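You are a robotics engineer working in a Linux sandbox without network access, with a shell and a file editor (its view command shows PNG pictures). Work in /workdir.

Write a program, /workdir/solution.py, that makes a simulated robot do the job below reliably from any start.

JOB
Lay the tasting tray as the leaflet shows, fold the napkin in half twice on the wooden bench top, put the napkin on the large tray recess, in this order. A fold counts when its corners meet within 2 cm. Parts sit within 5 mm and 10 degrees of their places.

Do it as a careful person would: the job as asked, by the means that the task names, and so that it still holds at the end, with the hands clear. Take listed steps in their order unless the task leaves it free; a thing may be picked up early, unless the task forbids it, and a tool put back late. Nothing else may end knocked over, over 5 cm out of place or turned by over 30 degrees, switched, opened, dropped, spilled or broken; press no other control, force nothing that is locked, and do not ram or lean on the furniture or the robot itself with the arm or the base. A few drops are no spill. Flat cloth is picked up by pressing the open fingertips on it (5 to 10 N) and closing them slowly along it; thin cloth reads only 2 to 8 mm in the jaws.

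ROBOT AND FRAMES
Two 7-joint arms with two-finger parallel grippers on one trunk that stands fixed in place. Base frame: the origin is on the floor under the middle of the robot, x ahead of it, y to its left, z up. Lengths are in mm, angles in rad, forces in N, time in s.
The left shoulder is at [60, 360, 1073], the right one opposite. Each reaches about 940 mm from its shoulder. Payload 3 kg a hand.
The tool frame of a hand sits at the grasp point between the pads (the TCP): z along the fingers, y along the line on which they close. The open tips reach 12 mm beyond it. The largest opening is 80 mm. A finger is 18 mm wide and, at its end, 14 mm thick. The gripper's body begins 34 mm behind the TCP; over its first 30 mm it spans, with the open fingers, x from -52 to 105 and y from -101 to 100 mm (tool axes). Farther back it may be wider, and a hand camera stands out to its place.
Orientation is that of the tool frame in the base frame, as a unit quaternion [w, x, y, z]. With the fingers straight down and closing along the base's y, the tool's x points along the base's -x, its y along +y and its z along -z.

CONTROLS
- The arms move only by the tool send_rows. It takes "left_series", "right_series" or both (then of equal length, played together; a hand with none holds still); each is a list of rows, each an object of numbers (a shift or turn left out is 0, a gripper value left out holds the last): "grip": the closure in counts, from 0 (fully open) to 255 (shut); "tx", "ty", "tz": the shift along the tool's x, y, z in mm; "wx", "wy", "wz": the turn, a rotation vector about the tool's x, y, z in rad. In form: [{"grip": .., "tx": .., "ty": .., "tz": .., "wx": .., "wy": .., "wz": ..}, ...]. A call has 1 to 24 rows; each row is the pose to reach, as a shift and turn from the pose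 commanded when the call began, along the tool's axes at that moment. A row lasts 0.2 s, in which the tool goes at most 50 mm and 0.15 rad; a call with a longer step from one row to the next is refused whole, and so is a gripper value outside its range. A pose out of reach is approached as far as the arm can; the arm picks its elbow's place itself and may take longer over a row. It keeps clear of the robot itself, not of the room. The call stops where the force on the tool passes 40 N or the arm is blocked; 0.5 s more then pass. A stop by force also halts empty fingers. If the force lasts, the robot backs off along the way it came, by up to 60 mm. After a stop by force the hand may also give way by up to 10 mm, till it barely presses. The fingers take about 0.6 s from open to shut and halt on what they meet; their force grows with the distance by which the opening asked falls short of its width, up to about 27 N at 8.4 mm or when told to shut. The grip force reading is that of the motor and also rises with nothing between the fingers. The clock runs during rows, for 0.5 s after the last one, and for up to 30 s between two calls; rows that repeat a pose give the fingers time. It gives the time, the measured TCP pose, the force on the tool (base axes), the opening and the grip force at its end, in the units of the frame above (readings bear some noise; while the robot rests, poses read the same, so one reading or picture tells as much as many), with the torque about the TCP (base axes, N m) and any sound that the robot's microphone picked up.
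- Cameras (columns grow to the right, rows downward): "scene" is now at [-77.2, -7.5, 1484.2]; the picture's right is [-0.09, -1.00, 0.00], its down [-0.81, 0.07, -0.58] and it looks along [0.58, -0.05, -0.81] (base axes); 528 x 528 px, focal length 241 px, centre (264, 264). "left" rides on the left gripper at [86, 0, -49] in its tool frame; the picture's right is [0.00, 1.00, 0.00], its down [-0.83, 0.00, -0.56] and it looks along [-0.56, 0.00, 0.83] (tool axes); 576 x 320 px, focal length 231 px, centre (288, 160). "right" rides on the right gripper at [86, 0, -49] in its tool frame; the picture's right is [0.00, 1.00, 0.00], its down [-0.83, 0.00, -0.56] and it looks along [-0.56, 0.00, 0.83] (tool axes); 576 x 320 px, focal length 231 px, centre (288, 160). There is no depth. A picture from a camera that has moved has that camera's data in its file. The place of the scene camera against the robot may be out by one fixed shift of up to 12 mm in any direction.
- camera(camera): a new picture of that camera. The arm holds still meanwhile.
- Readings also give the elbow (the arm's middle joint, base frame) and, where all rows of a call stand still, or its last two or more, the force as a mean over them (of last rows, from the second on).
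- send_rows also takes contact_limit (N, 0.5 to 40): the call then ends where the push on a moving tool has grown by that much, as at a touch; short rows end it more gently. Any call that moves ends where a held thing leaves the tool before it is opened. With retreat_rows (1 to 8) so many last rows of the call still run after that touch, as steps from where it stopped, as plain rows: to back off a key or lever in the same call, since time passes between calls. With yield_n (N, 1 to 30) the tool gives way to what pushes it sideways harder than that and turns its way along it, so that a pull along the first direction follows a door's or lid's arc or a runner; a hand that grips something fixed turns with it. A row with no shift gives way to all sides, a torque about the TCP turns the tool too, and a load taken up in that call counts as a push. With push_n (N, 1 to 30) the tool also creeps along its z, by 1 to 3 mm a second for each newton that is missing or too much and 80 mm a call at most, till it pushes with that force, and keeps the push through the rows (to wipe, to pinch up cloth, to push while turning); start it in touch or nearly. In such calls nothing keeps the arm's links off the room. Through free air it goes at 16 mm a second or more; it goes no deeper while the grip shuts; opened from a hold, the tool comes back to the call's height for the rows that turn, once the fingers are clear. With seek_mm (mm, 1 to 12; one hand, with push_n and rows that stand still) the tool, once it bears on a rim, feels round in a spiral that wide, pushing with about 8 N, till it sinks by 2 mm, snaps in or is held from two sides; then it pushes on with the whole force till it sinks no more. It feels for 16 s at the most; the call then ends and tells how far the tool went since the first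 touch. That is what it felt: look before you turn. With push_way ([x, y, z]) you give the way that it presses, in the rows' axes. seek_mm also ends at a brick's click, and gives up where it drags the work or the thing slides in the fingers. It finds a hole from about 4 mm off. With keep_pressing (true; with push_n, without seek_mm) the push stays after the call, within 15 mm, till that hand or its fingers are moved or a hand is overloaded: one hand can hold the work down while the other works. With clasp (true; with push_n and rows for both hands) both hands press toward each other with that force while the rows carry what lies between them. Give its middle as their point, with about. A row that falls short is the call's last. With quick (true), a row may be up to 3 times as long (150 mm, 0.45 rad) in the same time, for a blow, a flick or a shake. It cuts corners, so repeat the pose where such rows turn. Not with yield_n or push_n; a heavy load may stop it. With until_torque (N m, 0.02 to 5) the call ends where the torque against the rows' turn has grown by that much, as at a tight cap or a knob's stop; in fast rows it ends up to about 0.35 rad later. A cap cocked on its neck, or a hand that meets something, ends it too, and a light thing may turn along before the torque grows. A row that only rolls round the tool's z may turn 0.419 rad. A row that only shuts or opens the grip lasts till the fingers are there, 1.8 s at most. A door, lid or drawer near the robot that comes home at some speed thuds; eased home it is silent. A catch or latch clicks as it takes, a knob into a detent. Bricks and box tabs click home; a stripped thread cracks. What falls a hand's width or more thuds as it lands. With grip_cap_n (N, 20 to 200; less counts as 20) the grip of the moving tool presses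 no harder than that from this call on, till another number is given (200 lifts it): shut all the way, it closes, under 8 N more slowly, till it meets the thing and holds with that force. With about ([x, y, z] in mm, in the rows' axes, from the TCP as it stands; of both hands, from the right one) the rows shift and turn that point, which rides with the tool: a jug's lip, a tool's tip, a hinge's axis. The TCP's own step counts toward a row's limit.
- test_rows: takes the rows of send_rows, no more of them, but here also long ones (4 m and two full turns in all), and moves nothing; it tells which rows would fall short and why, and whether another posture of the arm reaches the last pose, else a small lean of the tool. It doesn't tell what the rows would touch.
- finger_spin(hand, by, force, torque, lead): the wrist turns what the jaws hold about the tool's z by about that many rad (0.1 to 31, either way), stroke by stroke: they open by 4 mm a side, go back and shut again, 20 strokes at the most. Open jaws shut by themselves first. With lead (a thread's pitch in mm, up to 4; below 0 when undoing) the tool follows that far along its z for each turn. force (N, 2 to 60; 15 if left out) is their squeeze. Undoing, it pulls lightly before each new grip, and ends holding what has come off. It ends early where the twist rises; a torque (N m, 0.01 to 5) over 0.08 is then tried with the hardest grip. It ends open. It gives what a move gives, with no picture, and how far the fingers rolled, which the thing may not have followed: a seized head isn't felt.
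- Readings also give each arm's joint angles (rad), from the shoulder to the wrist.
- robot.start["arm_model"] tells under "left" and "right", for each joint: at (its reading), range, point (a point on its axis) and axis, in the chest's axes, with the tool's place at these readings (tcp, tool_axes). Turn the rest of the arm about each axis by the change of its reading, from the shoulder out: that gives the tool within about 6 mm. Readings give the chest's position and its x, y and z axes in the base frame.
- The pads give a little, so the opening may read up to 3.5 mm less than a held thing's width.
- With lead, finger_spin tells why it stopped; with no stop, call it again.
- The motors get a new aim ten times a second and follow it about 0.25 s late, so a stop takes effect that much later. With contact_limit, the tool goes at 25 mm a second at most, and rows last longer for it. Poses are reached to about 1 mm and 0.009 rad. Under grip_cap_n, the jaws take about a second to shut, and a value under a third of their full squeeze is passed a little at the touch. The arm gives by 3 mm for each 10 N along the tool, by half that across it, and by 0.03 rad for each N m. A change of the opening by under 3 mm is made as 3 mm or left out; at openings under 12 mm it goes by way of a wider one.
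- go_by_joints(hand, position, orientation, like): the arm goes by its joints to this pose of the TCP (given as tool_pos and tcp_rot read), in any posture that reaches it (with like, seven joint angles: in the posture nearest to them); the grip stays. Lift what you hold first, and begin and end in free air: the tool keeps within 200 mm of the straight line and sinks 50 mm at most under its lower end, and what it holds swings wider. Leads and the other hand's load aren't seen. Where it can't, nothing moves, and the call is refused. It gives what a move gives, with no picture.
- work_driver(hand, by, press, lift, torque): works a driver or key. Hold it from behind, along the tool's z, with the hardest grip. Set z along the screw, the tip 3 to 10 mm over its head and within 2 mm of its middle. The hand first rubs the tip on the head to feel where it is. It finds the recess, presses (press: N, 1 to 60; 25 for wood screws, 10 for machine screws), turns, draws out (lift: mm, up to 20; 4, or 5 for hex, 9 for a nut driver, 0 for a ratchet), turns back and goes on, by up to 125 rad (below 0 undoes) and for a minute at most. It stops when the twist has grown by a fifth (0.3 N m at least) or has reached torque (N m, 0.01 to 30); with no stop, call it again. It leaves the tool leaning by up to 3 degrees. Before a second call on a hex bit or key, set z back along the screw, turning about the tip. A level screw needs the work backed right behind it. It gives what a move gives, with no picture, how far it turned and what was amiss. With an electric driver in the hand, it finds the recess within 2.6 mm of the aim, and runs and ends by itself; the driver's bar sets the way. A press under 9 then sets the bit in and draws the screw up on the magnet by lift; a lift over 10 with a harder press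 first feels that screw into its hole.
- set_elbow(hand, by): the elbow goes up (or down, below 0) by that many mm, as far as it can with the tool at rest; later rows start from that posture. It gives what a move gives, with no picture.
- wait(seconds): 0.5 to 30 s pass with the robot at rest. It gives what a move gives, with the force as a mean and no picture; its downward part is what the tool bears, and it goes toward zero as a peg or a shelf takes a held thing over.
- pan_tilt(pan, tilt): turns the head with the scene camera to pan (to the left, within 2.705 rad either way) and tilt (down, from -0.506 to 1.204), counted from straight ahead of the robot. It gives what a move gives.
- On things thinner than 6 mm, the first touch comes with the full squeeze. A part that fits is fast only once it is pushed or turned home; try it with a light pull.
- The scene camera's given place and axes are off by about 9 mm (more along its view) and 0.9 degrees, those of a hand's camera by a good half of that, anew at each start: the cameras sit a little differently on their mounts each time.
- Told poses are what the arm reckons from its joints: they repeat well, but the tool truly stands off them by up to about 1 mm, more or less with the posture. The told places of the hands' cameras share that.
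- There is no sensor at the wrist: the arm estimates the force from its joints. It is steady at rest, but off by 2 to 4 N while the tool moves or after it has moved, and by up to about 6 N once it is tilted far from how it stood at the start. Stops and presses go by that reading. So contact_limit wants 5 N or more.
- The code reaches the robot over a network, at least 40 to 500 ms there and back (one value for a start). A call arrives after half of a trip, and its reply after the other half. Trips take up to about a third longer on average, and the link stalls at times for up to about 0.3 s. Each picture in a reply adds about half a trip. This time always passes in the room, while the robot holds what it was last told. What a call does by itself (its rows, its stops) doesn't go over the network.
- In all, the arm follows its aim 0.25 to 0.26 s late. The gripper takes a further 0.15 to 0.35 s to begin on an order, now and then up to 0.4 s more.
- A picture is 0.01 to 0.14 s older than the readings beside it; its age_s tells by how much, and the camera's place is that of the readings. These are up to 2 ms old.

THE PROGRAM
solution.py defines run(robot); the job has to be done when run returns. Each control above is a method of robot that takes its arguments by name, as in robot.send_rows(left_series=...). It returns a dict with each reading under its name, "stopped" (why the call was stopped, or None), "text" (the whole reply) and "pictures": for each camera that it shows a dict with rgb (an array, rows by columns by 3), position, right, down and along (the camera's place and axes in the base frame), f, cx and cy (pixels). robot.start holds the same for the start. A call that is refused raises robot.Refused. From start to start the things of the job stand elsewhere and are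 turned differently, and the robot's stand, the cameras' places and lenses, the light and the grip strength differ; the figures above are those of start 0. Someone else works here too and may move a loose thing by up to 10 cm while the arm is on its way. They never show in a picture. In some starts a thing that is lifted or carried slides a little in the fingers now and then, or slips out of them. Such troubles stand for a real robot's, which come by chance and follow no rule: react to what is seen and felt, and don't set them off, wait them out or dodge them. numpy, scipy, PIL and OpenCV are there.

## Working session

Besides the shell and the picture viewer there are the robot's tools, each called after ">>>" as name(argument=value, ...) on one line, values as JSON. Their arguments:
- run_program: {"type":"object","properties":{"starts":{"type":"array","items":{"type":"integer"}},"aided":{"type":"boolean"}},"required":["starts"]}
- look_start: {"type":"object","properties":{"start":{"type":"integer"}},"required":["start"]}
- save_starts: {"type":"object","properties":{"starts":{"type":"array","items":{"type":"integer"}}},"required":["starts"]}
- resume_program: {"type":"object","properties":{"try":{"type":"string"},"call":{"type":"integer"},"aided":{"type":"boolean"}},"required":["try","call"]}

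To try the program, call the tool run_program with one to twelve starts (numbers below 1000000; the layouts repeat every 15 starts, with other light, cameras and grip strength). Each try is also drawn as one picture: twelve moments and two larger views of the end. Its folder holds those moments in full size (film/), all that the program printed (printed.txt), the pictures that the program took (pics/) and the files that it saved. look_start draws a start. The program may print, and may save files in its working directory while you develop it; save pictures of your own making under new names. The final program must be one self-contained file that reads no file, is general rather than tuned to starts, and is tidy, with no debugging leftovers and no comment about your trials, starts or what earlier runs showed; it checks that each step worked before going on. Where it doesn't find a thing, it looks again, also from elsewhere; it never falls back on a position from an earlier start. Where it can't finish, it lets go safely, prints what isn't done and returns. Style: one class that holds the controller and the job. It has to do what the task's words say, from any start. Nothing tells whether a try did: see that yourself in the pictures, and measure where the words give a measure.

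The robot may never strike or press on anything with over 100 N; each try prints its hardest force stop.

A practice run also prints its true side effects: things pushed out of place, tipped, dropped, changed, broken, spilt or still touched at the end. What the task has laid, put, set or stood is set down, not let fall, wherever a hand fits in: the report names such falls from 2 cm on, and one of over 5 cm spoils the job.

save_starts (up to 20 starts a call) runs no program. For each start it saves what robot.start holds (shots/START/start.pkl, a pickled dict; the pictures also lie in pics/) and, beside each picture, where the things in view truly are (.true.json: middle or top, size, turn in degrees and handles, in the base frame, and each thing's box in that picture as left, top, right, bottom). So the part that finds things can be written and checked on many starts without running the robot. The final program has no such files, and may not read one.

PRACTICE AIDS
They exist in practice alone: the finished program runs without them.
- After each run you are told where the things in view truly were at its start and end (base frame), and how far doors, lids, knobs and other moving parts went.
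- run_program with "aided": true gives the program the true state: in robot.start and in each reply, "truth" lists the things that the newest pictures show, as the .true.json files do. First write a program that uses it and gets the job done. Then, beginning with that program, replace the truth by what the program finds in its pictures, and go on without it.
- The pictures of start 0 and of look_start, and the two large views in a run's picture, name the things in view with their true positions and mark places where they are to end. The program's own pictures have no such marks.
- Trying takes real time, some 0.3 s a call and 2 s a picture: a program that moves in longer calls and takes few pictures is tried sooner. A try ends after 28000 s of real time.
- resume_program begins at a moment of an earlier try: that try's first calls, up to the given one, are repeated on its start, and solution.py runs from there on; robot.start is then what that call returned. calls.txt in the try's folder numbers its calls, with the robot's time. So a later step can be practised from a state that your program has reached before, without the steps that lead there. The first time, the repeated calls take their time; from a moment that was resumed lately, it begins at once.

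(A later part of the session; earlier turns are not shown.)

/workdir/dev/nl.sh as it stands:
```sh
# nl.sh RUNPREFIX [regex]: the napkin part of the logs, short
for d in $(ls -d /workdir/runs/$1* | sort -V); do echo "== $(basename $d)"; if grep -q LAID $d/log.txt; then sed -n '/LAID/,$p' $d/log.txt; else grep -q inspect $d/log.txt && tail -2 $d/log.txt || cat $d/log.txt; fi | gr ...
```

```bash
cd /workdir/dev; cat p7_fold.py
```

```text
    # ------------------------------------------------------------------ spreading the napkin

    SIDE = 304.0
    # The napkin is drawn out aslant, as the right hand reaches only the near right of the free bench.
    LANE_YAW = -35.0

    def find_lane(self, view):
        """Chooses the stretch of bare bench on which the napkin is drawn out and folded."""
        cell = 2.0
        cells = self.grid(self.tray[:2] + [-400, 60], self.tray[:2] + [220, 860], cell, self.bench + 2)
        pixels = self.project(view, cells)
        seen = self.sample(view.clear, pixels) > 0.99
        rosy, cool, light = np.moveaxis(self.sample(self.tones(view), pixels), -1, 0)
        napkin = ndimage.binary_opening(self.sample(self.likeness(view, "napkin"), pixels) > 0.3, iterations=3)
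        napkin = ndimage.binary_dilation(ndimage.binary_fill_holes(napkin), iterations=14)
        rough = np.abs(light - ndimage.median_filter(light, 15)) > 0.2
        taken = ((np.abs(rosy) > 0.07) | (np.abs(cool) > 0.13) | rough) & seen & ~napkin
        taken = self.ring_mean(taken.astype(np.float32), 0, 4) > 0.15
        taken |= (np.abs(self.to_tray(cells)[..., :2]) < self.TRAY_HALF).all(-1) | (np.cumsum(seen, 0) == 0)
        crowding = np.clip(1 - ndimage.distance_transform_edt(~taken) * cell / 25, 0, 1).astype(np.float32)
        patch = self.grid((-250, -250), (251, 251), cell, 0.0) @ self.turn("z", self.LANE_YAW)
        needed = (patch[..., 0] > 0.15 * patch[..., 1] - 55) & (patch[..., 0] < 156) & (np.abs(patch[..., 1]) < self.SIDE / 2)
        cost = cv2.filter2D(crowding, -1, needed.astype(np.float32), borderType=cv2.BORDER_REPLICATE)
        far_right = cells[..., :2] + self.turn("z", self.LANE_YAW)[:2, :2] @ [self.SIDE / 2, -self.SIDE / 2]
        stretch = np.linalg.norm(far_right - self.forward("right", self.joints("right"))[2][1, :2], axis=-1)
        cost += 0.5 * cells[..., 0] + 0.3 * cells[..., 1] + 8 * np.maximum(stretch - 790, 0)
        row, column = np.unravel_index(np.argmin(cost), cost.shape)
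        self.lane = Record(origin=cells[row, column, :2], yaw=self.LANE_YAW, others=cKDTree(cells[taken][:, :2]))

    def find_brink(self):
        """Measures the bench's front edge, and chooses the place on it in front of the free bench."""
        middle = self.from_tray((-170, 400, 0))[:2]
        for _ in range(3):
            view = self.look_at("left", self.over_bench(middle, 0), 320, 0, -28, (0, 10))
            points = [] if view is None else self.brink_points(view, middle)
            if len(points) >= 3:
                slope = np.median([(a[0] - b[0]) / (a[1] - b[1]) for a, b in itertools.combinations(points, 2)])
                y = self.from_tray((0, self.TRAY_HALF[1], 0))[1] + 132
                self.brink = Record(origin=np.array([np.median([x + slope * (y - there) for x, there in points]), y]),
                                    yaw=-np.degrees(np.arctan(slope)))
                return
            middle = middle - [60, 0]
        raise self.Trouble("the bench's front edge is not in sight")

    def brink_points(self, view, middle):
        """Points of the bench's front edge: where the wood ends, on strips that run towards the robot."""
        cells = self.grid(middle + [-200, -140], middle + [100, 140], 1.0, self.bench)
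        pixels = self.project(view, cells)
        bands = np.median(self.sample(self.tones(view), pixels).reshape(len(cells), -1, 40, 3), 2)
        seen = self.sample(view.clear, pixels).reshape(len(cells), -1, 40).min(2) > 0.99
        wood = (np.abs(bands[..., 0]) < 0.07) & (np.abs(bands[..., 1]) < 0.13) & seen
        steps = np.linalg.norm(ndimage.gaussian_filter1d(bands * [3, 3, 1], 1.5, axis=0, order=1), axis=-1)
        rows = np.flatnonzero(ndimage.binary_opening(wood.mean(1) > 0.4, iterations=8))
        if len(rows) == 0 or rows[0] < 12:
            return []
        best = rows[0] - 12 + np.argmax(steps[rows[0] - 12:rows[0] + 13], 0)
        return [cells[row, 40 * band + 20, :2] for band, row in enumerate(best)
                if seen[row - 6, band] and wood[row + 6, band] and not wood[row - 6, band]]

    def spot(self, lane, along, across=0.0):
        """A point of a lane: along the way that the napkin is drawn out, and to the left of it."""
        return lane.origin + along * self.level(lane.yaw) + across * self.level(lane.yaw + 90)

    def along(self, lane, stations, span, across=0.0, step=14.0, **options):
        """Takes both hands through stations (along, height) of a lane, a span apart."""
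        self.lead_pair([(self.spot(lane, along, across), height) for along, height in stations], lane.yaw, span,
                       step=step, **options)

    def survey_napkin(self):
        """The napkin's whole outline, seen from above with both hands out of the way."""
        self.take_turn("left")
        self.set_gap("left", 80)
        if self.brink is None:
            self.find_brink()
        places = [self.from_tray((x, y, 0)) for x, y in ((-55, 430), (-120, 500), (-20, 260), (-150, 250))]
        outline = None
        while places:
            view = self.look_at("left", self.over_bench(places.pop(0), 0), 380, 0, -15, (0, 10, 20))
            if view is None:
                continue
            if self.lane is None:
                self.find_lane(view)
            last, outline = outline, self.napkin_outline(view) or outline
            if outline and (outline.sure.mean() > 0.97 or last):
                break
            if outline:
                places.insert(0, outline.points.mean(0) + [30, 0])
        if outline is None:
            raise self.Trouble("the napkin is not in sight")
        return outline

    def first_hold(self, outline):
        """The aim for a pinch at the outline's most likely true corner that is within reach and clear of other things."""
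        def flaws(corner):
            return (max(self.crookedness(outline, corner.index + 5 * side, corner.index + 50 * side) for side in (-1, 1))
                    + abs(corner.opening - 90) / 6 + min(corner.blunt, 12) / 2 + 20 * (not corner.sure))

        for turns in ((0, 15, -15), (180,)):
            for corner in sorted(self.corners(outline), key=flaws):
                aim = self.aim_at(corner, turns)
                if self.lane.others.query(aim[0])[0] > 45 and self.pinching_pose("left", *aim, self.PINCH_GAP):
                    return aim
        return outline.points.mean(0), (0, -45, -90)

    def take_two_corners(self, outline):
        """Gets two neighbouring corners into the hands. Hung from one corner, the napkin has the opposite one lowest.
        Hung from both, it has the other two lowest; they are drawn onto the bench, and the upper one is pinched."""
        if not self.pinch(left=self.first_hold(outline)):
            raise self.Trouble("the pinch at the napkin caught nothing")
        yaw = (self.yaw_of("left") - 90) / 2
        self.lift_clear("left")
        self.lead(25, left=[((outline.points.mean(0) + self.spot(self.lane, 70)) / 2, 360, yaw),
                            (self.spot(self.brink, 90, -30), 570, -90)])
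        self.call("wait", seconds=1.5)
        self.catch_tip()
        length, stances = self.span(), ((90, 0), (90, 30))
        self.along(self.brink, [(70, 340)], length - 60, 10, step=20, stances=((90, 0), (80, 75)))
        self.along(self.brink, [(60, 340)], length - 40, 10, stances=stances)
        span = self.stretch(length + 50)
        if span < 375 or self.gap("left") > self.ONE_LAYER:
            raise self.Trouble("the napkin is not held by two opposite corners")
        self.call("wait", seconds=1.0)
        self.along(self.brink, [(-55, 330), (-55, 130), (60, 110)], span, 20, step=18, stances=stances)
        self.along(self.brink, [(235, 110), (250, 60)], span - 5, 20, stances=stances)
        self.release("right")
        self.take_corner(self.spot(self.brink, 70, 20))

    def put_napkin_down(self):
        """Gives up a hold on the napkin. Hung from one corner and drawn over the bench's front edge,
        it comes to lie in a heap from which the opposite corner stands out flat."""
        holders = [hand for hand in self.HANDS[::-1] if self.has_cloth(hand)]
        holder = min(holders, key=lambda hand: self.gap(hand) > self.ONE_LAYER, default=None)
        self.release(*(hand for hand in self.HANDS if hand != holder))
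        if holder:
            self.take_turn(holder)
            here, yaw = self.pose(holder)[0], float(np.clip(self.yaw_of(holder), -90, 90))
            stations = [(here, max(here[2] - self.bench, 300))] + [
                (self.spot(self.brink, along, across), height)
                for along, across, height in ((20, 60, 460), (-35, 100, 460), (-35, 100, 300), (240, -45, 235), (225, -30, 50))]
            self.follow({holder: [self.reaching(holder, self.over_bench(point, height), yaw) for point, height in stations]},
                        step=20)
            self.release(holder)

    # ------------------------------------------------------------------ folding the napkin

    def near_corners(self, outlines, yaw):
        """The left and the right corner of the edge that is nearest to one who faces this way."""
        if not all(outlines):
            raise self.Trouble("the napkin is not in sight")
        return [self.farthest_corner(outline, -self.level(yaw - 45 * side)) for outline, side in zip(outlines, (1, -1))]

    def trailing_corners(self, span):
        """Swings the held edge back over the half that lies on the lane, and looks at the two corners of that half."""
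        for stations in ([(145, 140), (105, 128), (65, 98)], [(35, 75)]):
            self.along(self.lane, stations, span)
            corners = self.near_corners([self.napkin_outline(self.shoot(hand)) for hand in self.HANDS], self.LANE_YAW)
            if all(corner.sure for corner in corners):
                break
        return corners

    HANGING = ((70, 0), (70, 0))

    def draw_out(self):
        """Lets the napkin hang from both hands and lays its lower half on the lane. It hangs without a pleat if the
        fingers close across the held edge. Returns the lower corners and the span at which that edge is just taut."""
        self.lift_clear(*self.HANDS)
        self.along(self.lane, [(20, 240), (-60, 330)], 222, step=18, stances=self.HANGING)
        span = self.stretch(self.SIDE)
        self.along(self.lane, [(-60, 330)], span, stances=self.HANGING)
        self.call("wait", seconds=1.0)
        if span < 215:
            raise self.Trouble("the napkin is not held by two corners")
        far = 175.0
        self.along(self.lane, [(-45, 300), (65, 240), (far, 160)], span, stances=self.HANGING)
        corners = self.trailing_corners(span)
        short = (self.lane.origin - corners[1].tip) @ self.level(self.LANE_YAW)
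        if short > 12:
            self.along(self.lane, [(105, 128), (145, 140), (min(far + short, 212), 160)], span)
            corners = self.trailing_corners(span)
        return corners, span

    def hover_corners(self, tips, span, back, height):
        """Takes the two held corners over these points, less a way back from them."""
        heading = self.heading(tips[0] - tips[1]) - 90
        middle = np.mean(tips, 0) + (self.PINCH_DEPTH * np.sqrt(0.5) + back) * self.level(heading)
        width = np.linalg.norm(tips[0] - tips[1]) - 2 * self.PINCH_DEPTH * np.sqrt(0.5)
        self.lead_pair([(middle, height)], heading, min(width, span + 8), step=7)

    def lay_corners(self, tips, span):
        """Lays the two held corners on the two lower ones, which may have moved since they were seen at these points,
        and pats them flat."""
        for back, height in ((28, 55), (14, 38)):
            self.hover_corners(tips, span, back, height)
            corners = self.near_corners([self.napkin_outline(self.shoot(hand)) for hand in self.HANDS],
                                        self.heading(tips[0] - tips[1]) - 90)
            tips = [corner.tip if corner.clean and np.linalg.norm(corner.tip - tip) < 25 else tip
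                    for corner, tip in zip(corners, tips)]
        self.hover_corners(tips, span, 0, 28)
        poses = {hand: (self.over_bench(place, self.hand_depth(rot, 2.0, slice(2, None))), rot)
                 for hand in self.HANDS for place, rot in [self.pose(hand)]}
        self.follow({hand: [(place + 4 * self.UP, rot)] for hand, (place, rot) in poses.items()}, step=4)
        self.release(*self.HANDS, gap=40)
        self.call("send_rows", **{hand + "_series": [{"grip": self.counts(14)}] for hand in self.HANDS})
        self.touch_down(poses)
        self.rise(*self.HANDS)

    def first_fold(self, outline):
        """Opens the napkin, lays one half on the lane and the corners of the other half on its corners."""
        self.take_two_corners(outline)
        for _ in range(3):
            corners, span = self.draw_out()
            width = np.linalg.norm(corners[0].tip - corners[1].tip)
            if all(corner.clean for corner in corners) and abs(width - self.SIDE) < 14:
                return self.lay_corners([corner.tip for corner in corners], span)
            if width < 200:
                break
        raise self.Trouble("the napkin does not lie flat on the bench")

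    OVERHANG = 18.0
    GRIP_INSIDE = 54.0
    FLIPPED_WRIST = (0.8, 0.5, -0.2, 2.5, -2.5, 1.1, 1.5)
    SWEEP = ((2, 15, 48), (17, 25, 12), (44, 30, -12), (100, 36, -15), (215, 38, -10))

    def strip_at_brink(self):
        """The strip as it hangs over the bench's front edge, as a lane from that edge along its middle.
        It tells the strip's length on the bench, and how far to the left its open side lies at the edge."""
        view = self.look_at("left", self.over_bench(self.spot(self.brink, 130, 45), 0), 330, 0, -15)
        outline = view and self.napkin_outline(view)
        if not outline:
            raise self.Trouble("the napkin is not in sight")
        inside = outline.points[(outline.points - self.brink.origin) @ self.level(self.brink.yaw) > 8]
        shape = self.rectangle(Record(points=inside, area=outline.area))
        yaw = self.wrap(shape.yaw, 180)
        reach = (shape.middle - self.brink.origin) @ self.level(self.brink.yaw) / np.cos(np.radians(yaw - self.brink.yaw))
        strip = Record(origin=shape.middle - reach * self.level(yaw), yaw=yaw)
        along, across = self.on_lane(strip, outline.points).T
        strip.side = float(np.median(across[(np.abs(along - max(along.min(), 0) - 10) < 10) & (across > across.max() - 40)]))
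        strip.length, strip.far_side = self.far_corner(outline, strip)
        return strip

    def on_lane(self, lane, points):
        return (points - lane.origin) @ self.turn("z", lane.yaw)[:2, :2]

    def far_corner(self, outline, strip):
        """Where the open corner at a strip's far end lies on the strip's lane."""
        points = self.on_lane(strip, outline.points[outline.sure])
        tip = points[np.argmax(points.sum(1))]
        near = points[np.linalg.norm(points - tip, axis=1) < 22]
        if len(near) < 30 or tip[0] < 200:
            raise self.Trouble("the napkin's far end is not in sight")
        return np.percentile(near, 85, axis=0)

    def slide_to_brink(self, outline):
        """Slides the strip till one end hangs a little over the bench's front edge: not so far that it droops."""
        shape = self.rectangle(outline)
        middle, yaw = shape.middle, self.wrap(shape.yaw - 20, 180) + 20
        for _ in range(3):
            self.shove("left", middle - 50 * self.level(yaw), yaw - 90,
                       self.spot(self.brink, self.SIDE / 2 - self.OVERHANG - 50, 45), self.brink.yaw - yaw)
            strip = self.strip_at_brink()
            if abs(self.SIDE - strip.length - self.OVERHANG) < 4 and abs(strip.yaw - self.brink.yaw) < 4:
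                return strip
            middle, yaw = self.spot(strip, strip.length - self.SIDE / 2), strip.yaw
        raise self.Trouble("the napkin could not be slid to the bench's edge")

    def second_fold(self, outline):
        """Takes the overhanging end of the strip by its faces, so that both layers are held, and lays it on the other end."""
        strip = self.slide_to_brink(outline)

        # The wrist comes back from pointing ahead only if the fingers point a little outward of the arm.
        outward = np.clip(28 + self.heading(strip.origin - self.forward("left", self.joints("left"))[2][1, :2]), 0, 18)

        def station(along, height, roll, side=strip.side):
            """The pose with the fingertips there, rolled less if it is out of reach."""
            tips = self.over_bench(self.spot(strip, along, side - self.GRIP_INSIDE), height)
            rots = [self.facing(strip.yaw - 90, 0, roll + extra) @ self.turn("y", outward) for extra in range(0, 31, 6)]
            poses = [(tips - self.TIP * rot[:, 2], rot) for rot in rots]
            return next((pose for pose in poses if roll > 20 or self.posture("left", *pose) is not None), poses[0])

        self.set_gap("left", 80)
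        if not (self.jump("left", *station(-70, 110, 70), self.FLIPPED_WRIST) and self.line("left", *station(-55, -6, 75))
                and self.line("left", *station(5, -6, 75), step=5, contact_limit=8)):
            raise self.Trouble("the left hand was stopped on its way to the bench's edge")
        # The lower finger rises close along the bench's front, so that it gets under all that hangs there.
        self.follow({"left": [(*station(-4 + gap / 7.5, -gap / 14, 75), gap) for gap in (64, 48, 32, 16, 8, 0, 0, 0)]})
        sweep = [station(*values) for values in self.SWEEP]
        if not (self.has_cloth("left") and self.follow({"left": sweep}, step=10) and self.has_cloth("left")):
            raise self.Trouble("the napkin's end did not stay in the fingers")
        outline = self.napkin_outline(self.shoot("left"))
        if not outline:
            raise self.Trouble("the napkin is not in sight")
        far, side = self.far_corner(outline, strip)
        end = far - (self.SIDE - strip.length) - 10
        self.follow({"left": [station(end - 3, 32, -10, side), station(end, 14, -5, side)]}, step=6)
        self.release("left", gap=20)
        self.flatten_corner("left", self.spot(strip, far, side), strip.yaw + 45, -180)

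    def flatten_corner(self, hand, tip, way, turn):
        """Strokes a corner that may stand up outwards, just clear of the cloth, and presses it flat."""
        rot = self.facing(way + turn)
        first, last = (self.over_bench(tip - back * self.level(way), self.TIP) for back in (80, 26))
        self.set_gap(hand, 6)
        self.follow({hand: [(first + 45 * self.UP, rot), (first + 11 * self.UP, rot)]}, step=12)
        self.follow({hand: [(last + 9 * self.UP, rot)]}, step=6)
        self.follow({hand: [(last - 5 * self.UP, rot)]}, step=1.6, contact_limit=8)
        self.rise(hand)

    # ------------------------------------------------------------------ putting the napkin on the tray

    def square_at(self, point, hand, yaw, height):
        """The folded napkin's rectangle, seen from close by."""
        view = self.look_at(hand, self.over_bench(point, height), 250, yaw, -10, (0, 10, 20, 30))
        outline = view and self.napkin_outline(view, height)
        if not outline:
            raise self.Trouble("the napkin is not in sight")
        self.track_tray(view)
        return outline

    def carry_napkin(self, outline):
        """Turns the folded napkin so that its last crease faces the tray, and draws it by that crease into the recess."""
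        square = self.rectangle(outline)
        start = self.spot(self.brink, 130, 25)
        self.shove("left", square.middle, -45, start, 90 - self.wrap(square.yaw, 90))
        outline = self.square_at(start, "left", 0, 4)
        square = self.rectangle(outline)
        yaw = self.wrap(square.yaw, 90) - 90
        local = (outline.points - square.middle) @ self.turn("z", yaw)[:2, :2]
        crease = local[np.abs(local[:, 1]) < 12, 0].max()
        self.take_turn("right")
        if not any(self.pinch(36, right=(square.middle + (crease - depth) * self.level(yaw), yaw - np.arange(0, 41, 10)))
                   for depth in (9, 14)):
            raise self.Trouble("the pinch at the folded napkin caught nothing")
        self.lift_clear("right", height=42)
        self.lead(8, right=[(self.from_tray((x, y, 0)), height, self.tray[3] + turn) for x, y, height, turn in (
            (15, 175, 42, -70), (3, 80, 40, -90), (0, 36, 36, -90))])
        self.unpinch("right", 36, self.TRAY_BASE)

    def centre_napkin(self):
        """Slides the napkin to the middle of the recess and squares it up there."""
        for _ in range(4):
            outline = self.square_at(self.seat_of_napkin(), "right", 0, self.TRAY_BASE + 4)
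            square, goal = self.rectangle(outline), self.seat_of_napkin()
            askew = self.wrap(square.yaw - self.tray[3], 90)
            if not self.is_folded(outline, self.SIDE / 2):
                raise self.Trouble("the napkin has come unfolded")
            if np.linalg.norm(goal - square.middle) < 3 and abs(askew) < 5:
                return
            near = -30 * self.level(self.tray[3])
            self.shove("right", square.middle + self.turn("z", askew)[:2, :2] @ near, self.tray[3] + askew / 2, goal + near, -askew,
                       self.TRAY_BASE)
        raise self.Trouble("the napkin is not in the middle of the recess")

    def seat_of_napkin(self):
        return self.from_tray((*self.HOLLOWS["napkin"][:2], 0))[:2]

    def is_folded(self, outline, long):
        shape = self.rectangle(outline)
        return -14 < shape.long - long < 22 and -14 < shape.short - self.SIDE / 2 < 18 and shape.fill > 0.85

    def do_napkin(self):
        folds = 0
        for _ in range(self.ROUNDS):
            try:
                outline = self.survey_napkin()
                if folds == 2 and self.is_folded(outline, self.SIDE / 2):
                    self.carry_napkin(outline)
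                    self.centre_napkin()
                    return
                if folds == 1 and self.is_folded(outline, self.SIDE):
                    self.second_fold(outline)
                    folds = 2
                else:
                    folds = 0
                    self.first_fold(outline)
                    folds = 1
            except self.Trouble as trouble:
                self.note(trouble)
                self.put_napkin_down()
        raise self.Trouble("the napkin could not be folded")

    ROUNDS = 6
```

```bash
cd /workdir/dev; sh nl.sh 052 'pinch |hangs|caught|stretch|inhang|NOTE|MARK|hover|STOP|Error' 150
```

```text
== 052_start3
298 pinch l y-147 p-30 gap 1.8 c3@21;
309 inhang 102,-28,303 78,-105,167 42,-31,282 94,-20,552
320 hangs [-14. -70. -401.] [[-4.0,-1.0,-2.0],[-28.0,68.0,112.0]]
333 caught 1.8 y100 c1@18
346 stretch 352 -> 433 of 443 [-0.1 -1.7]
348 inhang 60,57,146 58,-185,335 63,31,166 61,277,322
369 MARK tips c0 [-1 0] z1 c2 [54 -29] z1
383 pinch r y10 p0 gap 2.1 c0@22 c2@46;
394 stretch 223 -> 273 of 304 [0. 0.8]
397 inhang 57,19,333 61,12,55 205,261,31 234,266,313
406 MARK trailing [[-4,132],[13,-177]] TT 50,-153,102 15,-178,7 -4,132,1 63,146,79
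413 hover [[-5,132],[15,-174]] 14,-176,31 15,-179,7 -4,133,1 1,127,9
432 MARK laid [[-4,132],[13,-177]] span 273 13,-174,24 16,-179,8 -2,133,1 -15,122,1
442 MARK folded 304 True 315x156 fill 0.93 [17 17]
461 MARK strip [550.4 131.3] 0.7 len 289 sides 77 76 -16,81,18 -16,77,-10 291,68,1 283,79,1
481 MARK far [289.8 77.8] gap 2.1 242,82,32 222,78,56 292,68,1 283,79,1
499 MARK f2 done 302,99,1 302,94,7 305,76,1 289,93,1
506 MARK folded 152 True 164x163 fill 0.92 [8 14 14 19 23 23]
526 MARK square [-153. 258.] 4 165x161 [9 13 14 20 23 24] tray [823.5 -259.2 -2. ]
548 pinch r y-88 p-0 gap 4.5 c1@155;
572 MARK square [-9. 8.] 4 170x158 [5 16 21 25 27 28] tray [822.4 -259.9 -2. ]
572 MARK folded 152 True 170x158 fill 0.95 [5 16 21 25 27 28]
584 MARK square [-0. 2.] 1 168x160 [5 17 22 26 27 30] tray [822.4 -259.7 -1.9]
584 MARK folded 152 True 168x160 fill 0.95 [5 17 22 26 27 30]
592 MARK final [-1. 1. 5.] [5 17 22 26 27 30]
== 052_start4
264 pinch l y-98 p0 gap 2.7 c0@14;
275 inhang 89,-36,558 56,-66,433 103,-97,211 38,-38,363
288 hangs [15. -59. -343.] [[-2.0,-7.0,-16.0],[-66.0,50.0,137.0]]
298 caught 1.9 y40 c2@38
313 stretch 295 -> 374 of 385 [-1.6 2.6]
313 NOTE the napkin is not held by two opposite corners
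368 pinch l y-184 p-14 gap 1.9 c2@131;
379 inhang 125,-38,327 76,-111,377 115,-21,462 51,-63,393
392 hangs [-0. -66. -241.] [[38.0,59.0,-0.0],[-12.0,-15.0,49.0]]
398 inhang 128,-35,217 76,-109,266 114,-21,351 52,-62,282
408 hangs [31. -15. -233.] [[8.0,8.0,-9.0],[-43.0,-66.0,40.0]]
418 caught 1.9 y100 c0@35
431 stretch 180 -> 261 of 271 [-2.3 1. ]
431 NOTE the napkin is not held by two opposite corners
488 pinch l y-87 p0 gap 1.9 c2@120;
499 inhang 124,-37,251 7,-38,362 94,-17,453 35,-50,472
512 hangs [38. -6. -307.] [[-3.0,2.0,-12.0],[-121.0,-2.0,99.0]]
516 inhang 124,-35,206 6,-37,317 94,-17,408 34,-50,427
527 hangs [37. -4. -311.] [[-2.0,-1.0,-8.0],[-120.0,-3.0,103.0]]
538 caught 1.9 y400 c0@23
543 NOTE a hand that held the napkin was stopped
582 NOTE the napkin is not in sight
601 NOTE the napkin is not in sight
620 NOTE the napkin is not in sight
== 052_start8
== 052_start9
336 pinch l y-142 p-30 gap 2.0 c3@19;
347 inhang 93,-52,290 99,-102,167 115,16,276 91,-18,556
360 hangs [19. -67. -397.] [[1.0,-2.0,-6.0],[-1.0,117.0,103.0]]
363 STOP row 8 (right hand): F passed its limit z [(898.4,[1.9,0.1,2.1])]
365 STOP row 4 (right hand): F passed its limit z [(897.2,[0.8,-0.9,0.9])]
375 hangs [18. -67. -397.] [[-1.0,-3.0,-6.0],[2.0,116.0,103.0]]
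385 caught 1.7 y100 c1@32
400 stretch 344 -> 424 of 434 [1.1 -1.9]
402 inhang 52,71,122 68,-159,295 59,30,162 59,275,326
425 MARK tips c0 [0 0] z1 c2 [79 -44] z1
441 pinch r y2 p0 gap 2.3 c0@20;
454 stretch 223 -> 278 of 304 [0.1 0.1]
458 inhang 67,7,336 58,0,57 248,236,28 252,254,316
468 MARK trailing [[-11,134],[9,-173]] TT 52,-152,105 8,-175,9 -11,134,1 56,148,84
477 hover [[-11,134],[8,-170]] 8,-171,34 7,-175,9 -11,134,1 -6,130,14
508 MARK laid [[-11,134],[9,-173]] span 278 4,-174,14 6,-175,8 -12,133,2 -22,128,1
520 MARK folded 304 True 320x158 fill 0.92 [6 11]
541 MARK strip [489.8 193.5] 4.4 len 290 sides 59 77 48,77,-81 61,72,-82 293,70,2 288,80,1
554 NOTE the napkin's end did not stay in the fingers
567 MARK folded 304 False 238x155 fill 0.94 [12 14]
592 pinch l y-216 p-0 gap 2.6 c2@115;
603 inhang 105,-117,251 103,-101,256 103,-49,453 97,-26,440
617 hangs [16. -80. -313.] [[1.0,-9.0,-5.0],[-2.0,7.0,0.0]]
621 inhang 103,-119,213 101,-103,218 103,-50,415 97,-27,402
632 hangs [15. -82. -312.] [[2.0,-8.0,-5.0],[-1.0,10.0,-1.0]]
642 caught 2.3 y70 c1@18 c0@30
656 stretch 265 -> 336 of 356 [-1.6 -1.9]
656 NOTE the napkin is not held by two opposite corners
712 pinch l y-48 p0 gap 2.6 c3@61 c2@67;
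723 inhang 90,-112,269 85,-81,260 93,-52,448 95,-42,460
736 hangs [-1. -65. -311.] [[-8.0,15.0,0.0],[-2.0,-16.0,9.0]]
740 inhang 85,-112,227 79,-81,218 91,-52,405 94,-42,418
751 hangs [-6. -47. -305.] [[-3.0,-3.0,-6.0],[3.0,-35.0,3.0]]
765 caught 2.0 y55 c1@20 c0@31
780 stretch 258 -> 337 of 347 [1.5 -3. ]
780 NOTE the napkin is not held by two opposite corners
846 pinch l y-231 p-0 gap 2.6 c1@117;
857 inhang 80,-4,460 91,-37,431 121,-82,263 108,-78,271
870 hangs [-13. -90. -317.] [[42.0,41.0,9.0],[29.0,44.0,17.0]]
874 inhang 78,-5,425 90,-37,395 119,-82,228 106,-78,235
884 hangs [-2. -81. -305.] [[31.0,31.0,-3.0],[18.0,34.0,5.0]]
908 hangs [-3. -82. -305.] [[32.0,32.0,-3.0],[19.0,35.0,5.0]]
918 caught 10.1 y100 c3@18 c2@44
933 stretch 255 -> 335 of 345 [0.1 -0.8]
933 NOTE the napkin is not held by two opposite corners
976 pinch l y-58 p1 gap 3.2 c3@28 c2@30;
987 inhang 74,-137,281 82,-8,301 91,-8,542 53,-9,506
1000 hangs [12. -53. -296.] [[-23.0,-55.0,5.0],[-21.0,75.0,27.0]]
1004 inhang 76,-137,224 80,-7,245 91,-8,485 52,-9,449
1015 hangs [3. -67. -287.] [[-16.0,-39.0,-4.0],[-13.0,91.0,17.0]]
1031 caught 2.0 y100 c0@39
1045 stretch 239 -> 320 of 330 [-1.2 -0.4]
1045 NOTE the napkin is not held by two opposite corners
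== 052_start11
== 052_start12
175 pinch l y-136 p-30 gap 1.9 c3@15;
185 inhang 45,-94,299 58,-11,174 86,-16,273 90,-17,564
195 hangs [-46. 15. -395.] [[0.0,-16.0,-1.0],[27.0,-9.0,97.0]]
204 caught 1.9 y55 c1@18
218 stretch 345 -> 424 of 435 [-0.9 -1.2]
219 inhang 105,38,161 61,-177,350 30,33,159 60,275,333
240 MARK tips c2 [-3 -1] z3 c0 [12 4] z1
254 pinch r y9 p7 gap 2.7 c0@9 c2@23;
263 stretch 222 -> 254 of 304 [-0.5 0.7]
266 inhang 41,28,326 29,2,71 29,20,335 197,253,324
276 MARK trailing [[60,55],[69,-26]] FF 29,-132,71 53,-142,15 20,-142,80 27,137,68
276 NOTE the napkin does not lie flat on the bench
325 pinch l y-69 p0 gap 10.7 c3@21;
335 inhang 73,-53,300 79,-95,194 72,-51,320 97,-14,582
346 hangs [-6. -76. -374.] [[2.0,10.0,-2.0],[-9.0,54.0,104.0]]
355 caught 1.7 y70 c1@24
368 stretch 328 -> 409 of 418 [0.9 0.5]
368 NOTE the napkin is not held by two opposite corners
412 pinch l y40 p0 gap 2.3 c2@98;
422 inhang 111,-48,242 40,-58,273 73,-54,466 127,6,438
432 hangs [20. -17. -319.] [[4.0,-2.0,-8.0],[-67.0,-7.0,23.0]]
440 caught 1.9 y100 c0@24 c1@61
452 stretch 265 -> 345 of 355 [-0.7 -0.2]
452 NOTE the napkin is not held by two opposite corners
504 pinch l y-142 p-14 gap 5.5 c0@91;
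513 inhang 11,-71,500 86,-85,374 79,-62,285 134,-96,466
523 hangs [-9. -37. -282.] [[-3.0,3.0,-3.0],[5.0,-20.0,86.0]]
527 inhang 12,-71,428 87,-86,301 79,-63,213 131,-97,394
535 hangs [-10. -32. -282.] [[-2.0,-3.0,-4.0],[5.0,-26.0,84.0]]
544 caught 1.9 y55 c2@24
556 stretch 230 -> 309 of 319 [-0.5 -2. ]
556 NOTE the napkin is not held by two opposite corners
602 pinch l y-102 p0 gap 1.9 c1@13;
611 inhang 72,-10,278 91,-18,567 156,-72,288 114,-22,161
622 hangs [-7. 24. -404.] [[21.0,-11.0,-4.0],[-22.0,-10.0,111.0]]
650 hangs [-12. 0. -409.] [[20.0,10.0,-3.0],[-16.0,17.0,117.0]]
658 caught 2.1 y55 c3@28
671 stretch 350 -> 430 of 440 [-0.7 -0.6]
673 inhang 105,35,193 61,279,337 56,51,143 63,-175,314
694 MARK tips c2 [-4 7] z2 c0 [71 -12] z1
708 pinch r y5 p14 gap 2.3 c2@27 c0@53;
718 stretch 222 -> 260 of 304 [-1.2 0. ]
720 inhang 199,274,59 197,255,327 25,13,321 34,39,61
729 MARK trailing [[20,166],[19,-142]] TT 20,167,1 56,139,96 49,-150,90 23,-138,20
734 hover [[21,166],[19,-141]] 15,167,1 26,155,26 18,-142,20 19,-139,20
751 MARK laid [[20,166],[19,-142]] span 260 15,167,1 31,153,7 11,-145,3 8,-123,9
761 MARK folded 304 True 314x154 fill 0.93 [21 23]
779 MARK strip [549.5 171.4] -0.1 len 289 sides 68 74 292,75,1 278,58,8 -21,71,-1 -3,75,9
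798 MARK far [290.5 74.3] gap 2.1 292,74,1 278,58,9 232,74,45 226,78,35
817 MARK f2 done 313,94,1 295,82,10 310,107,6 300,114,7
== 052_start13
178 pinch l y-134 p-30 gap 2.4 c3@19;
188 inhang 95,-63,273 74,-86,153 60,9,280 91,-14,556
198 hangs [-18. -55. -412.] [[-3.0,-4.0,-3.0],[25.0,23.0,117.0]]
208 caught 1.9 y400 c1@17
212 NOTE a hand that held the napkin was stopped
257 pinch l y-0 p0 gap 30.0 c2@811;
257 NOTE the pinch at the napkin caught nothing
288 pinch l y0 p-0 gap 30.0 c2@809;
288 NOTE the pinch at the napkin caught nothing
316 pinch l y0 p-0 gap 30.0 c2@815;
316 NOTE the pinch at the napkin caught nothing
344 pinch l y0 p0 gap 30.0 c2@822;
344 NOTE the pinch at the napkin caught nothing
374 pinch l y0 p-0 gap 30.0 c2@811;
374 NOTE the pinch at the napkin caught nothing
== 052_start14
240 pinch l y-139 p-22 gap 1.8 c3@6;
251 inhang 96,-33,302 110,-103,174 87,-76,279 90,-24,571
262 hangs [15. -58. -389.] [[-8.0,-17.0,-8.0],[-14.0,15.0,97.0]]
270 caught 2.1 y100 c1@25
284 stretch 339 -> 418 of 429 [0. 0.3]
286 inhang 47,32,172 60,-182,344 71,35,145 60,264,343
308 MARK tips c2 [-2 1] z2 c0 [14 -1] z2
319 STOP row 4 (right hand): F passed its limit z [(753.5,[0.0,-0.1,0.6])]
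322 pinch r y11 p7 gap 37.8 c0@59 c2@63;
326 MARK tips c2 [-4 2] z4 c0 [11 1] z4
338 pinch r y12 p7 gap 3.9 c0@14 c2@28;
351 MARK tips c2 [-5 -2] z11 c0 [9 0] z15
363 pinch r y9 p7 gap 4.2 c0@15 c2@28;
373 NOTE no single corner was caught
430 pinch l y-106 p0 gap 2.7 c0@20 c3@54;
440 inhang 123,-69,486 95,14,384 34,-51,544 148,-30,270
451 hangs [37. -20. -305.] [[19.0,21.0,5.0],[-28.0,67.0,119.0]]
454 inhang 122,-70,437 98,16,337 35,-51,497 145,-29,222
463 hangs [50. -1. -299.] [[6.0,3.0,-1.0],[-41.0,49.0,113.0]]
473 caught 2.1 y100 c3@16
486 stretch 249 -> 293 of 339 [-0.8 -0.1]
486 NOTE the napkin is not held by two opposite corners
532 pinch l y-38 p0 gap 2.1 c1@13;
542 inhang 47,-17,278 90,-19,575 144,-47,279 52,-75,147
553 hangs [-31. -45. -419.] [[3.0,-1.0,-4.0],[-9.0,56.0,127.0]]
562 caught 0.9 y55 c3@20
576 stretch 368 -> 448 of 459 [-1.5 -0.3]
578 inhang 57,46,157 59,286,346 56,47,155 50,-180,352
599 MARK tips c0 [1 -4] z1 c2 [-4 0] z1
611 pinch r y14 p14 gap 3.3 c0@18 c2@26;
625 MARK tips c0 [-2 -2] z8 c2 [-9 3] z1
638 pinch r y15 p14 gap 3.3 c0@24 c2@31;
651 MARK tips c0 [-3 -5] z14 c2 [-13 1] z8
663 STOP row 9 (right hand): the held thing left the tool; the comma z [(754.0,[-2.6,-1.5,2.2])]
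672 pinch r y15 p14 gap 29.7 c0@53 c2@62;
672 NOTE no single corner was caught
727 pinch l y-104 p0 gap 3.0 c0@6 c2@24;
738 inhang 89,-27,564 160,-74,323 91,-7,560 6,-33,314
749 hangs [-51. -28. -256.] [[-31.0,22.0,1.0],[123.0,-14.0,10.0]]
754 inhang 89,-27,468 162,-71,228 91,-7,464 6,-35,218
763 hangs [-73. -11. -253.] [[-9.0,5.0,-2.0],[145.0,-31.0,7.0]]
771 caught 1.5 y55 c3@25
784 stretch 208 -> 262 of 297 [-0.4 0.9]
784 NOTE the napkin is not held by two opposite corners
834 pinch l y0 p0 gap 2.1 c1@19;
844 inhang 76,14,291 83,-13,573 84,15,347 139,-79,175
855 hangs [55. -41. -383.] [[-2.0,-5.0,-12.0],[-72.0,87.0,105.0]]
863 caught 1.8 y100 c3@29
877 stretch 336 -> 415 of 424 [0. 0.]
879 inhang 47,46,139 52,273,342 47,50,181 50,-183,342
900 MARK tips c0 [-4 3] z5 c2 [31 7] z7
915 pinch r y7 p7 gap 2.1 c2@11 c0@23;
926 stretch 220 -> 255 of 304 [1.2 0.5]
928 inhang 23,20,338 185,257,333 184,268,43 62,-10,57
938 MARK trailing [[14,152],[19,-150]] TT 50,-141,107 49,135,100 11,156,1 26,-154,1
944 hover [[15,151],[18,-146]] 16,-143,36 11,141,30 12,157,1 24,-155,1
977 MARK laid [[14,152],[19,-150]] span 255 10,-144,22 11,151,5 12,158,1 9,-157,1
988 MARK folded 304 True 318x153 fill 0.93 [8 25]
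1006 MARK strip [551.7 172.3] 1.1 len 291 sides 77 78 -13,78,22 284,80,6 291,80,1 -18,76,-16
1023 MARK strip [551.7 174.4] 0.5 len 287 sides 77 77 -22,76,17 280,79,6 287,79,1 -13,75,-24
1035 NOTE the napkin's end did not stay in the fingers
```

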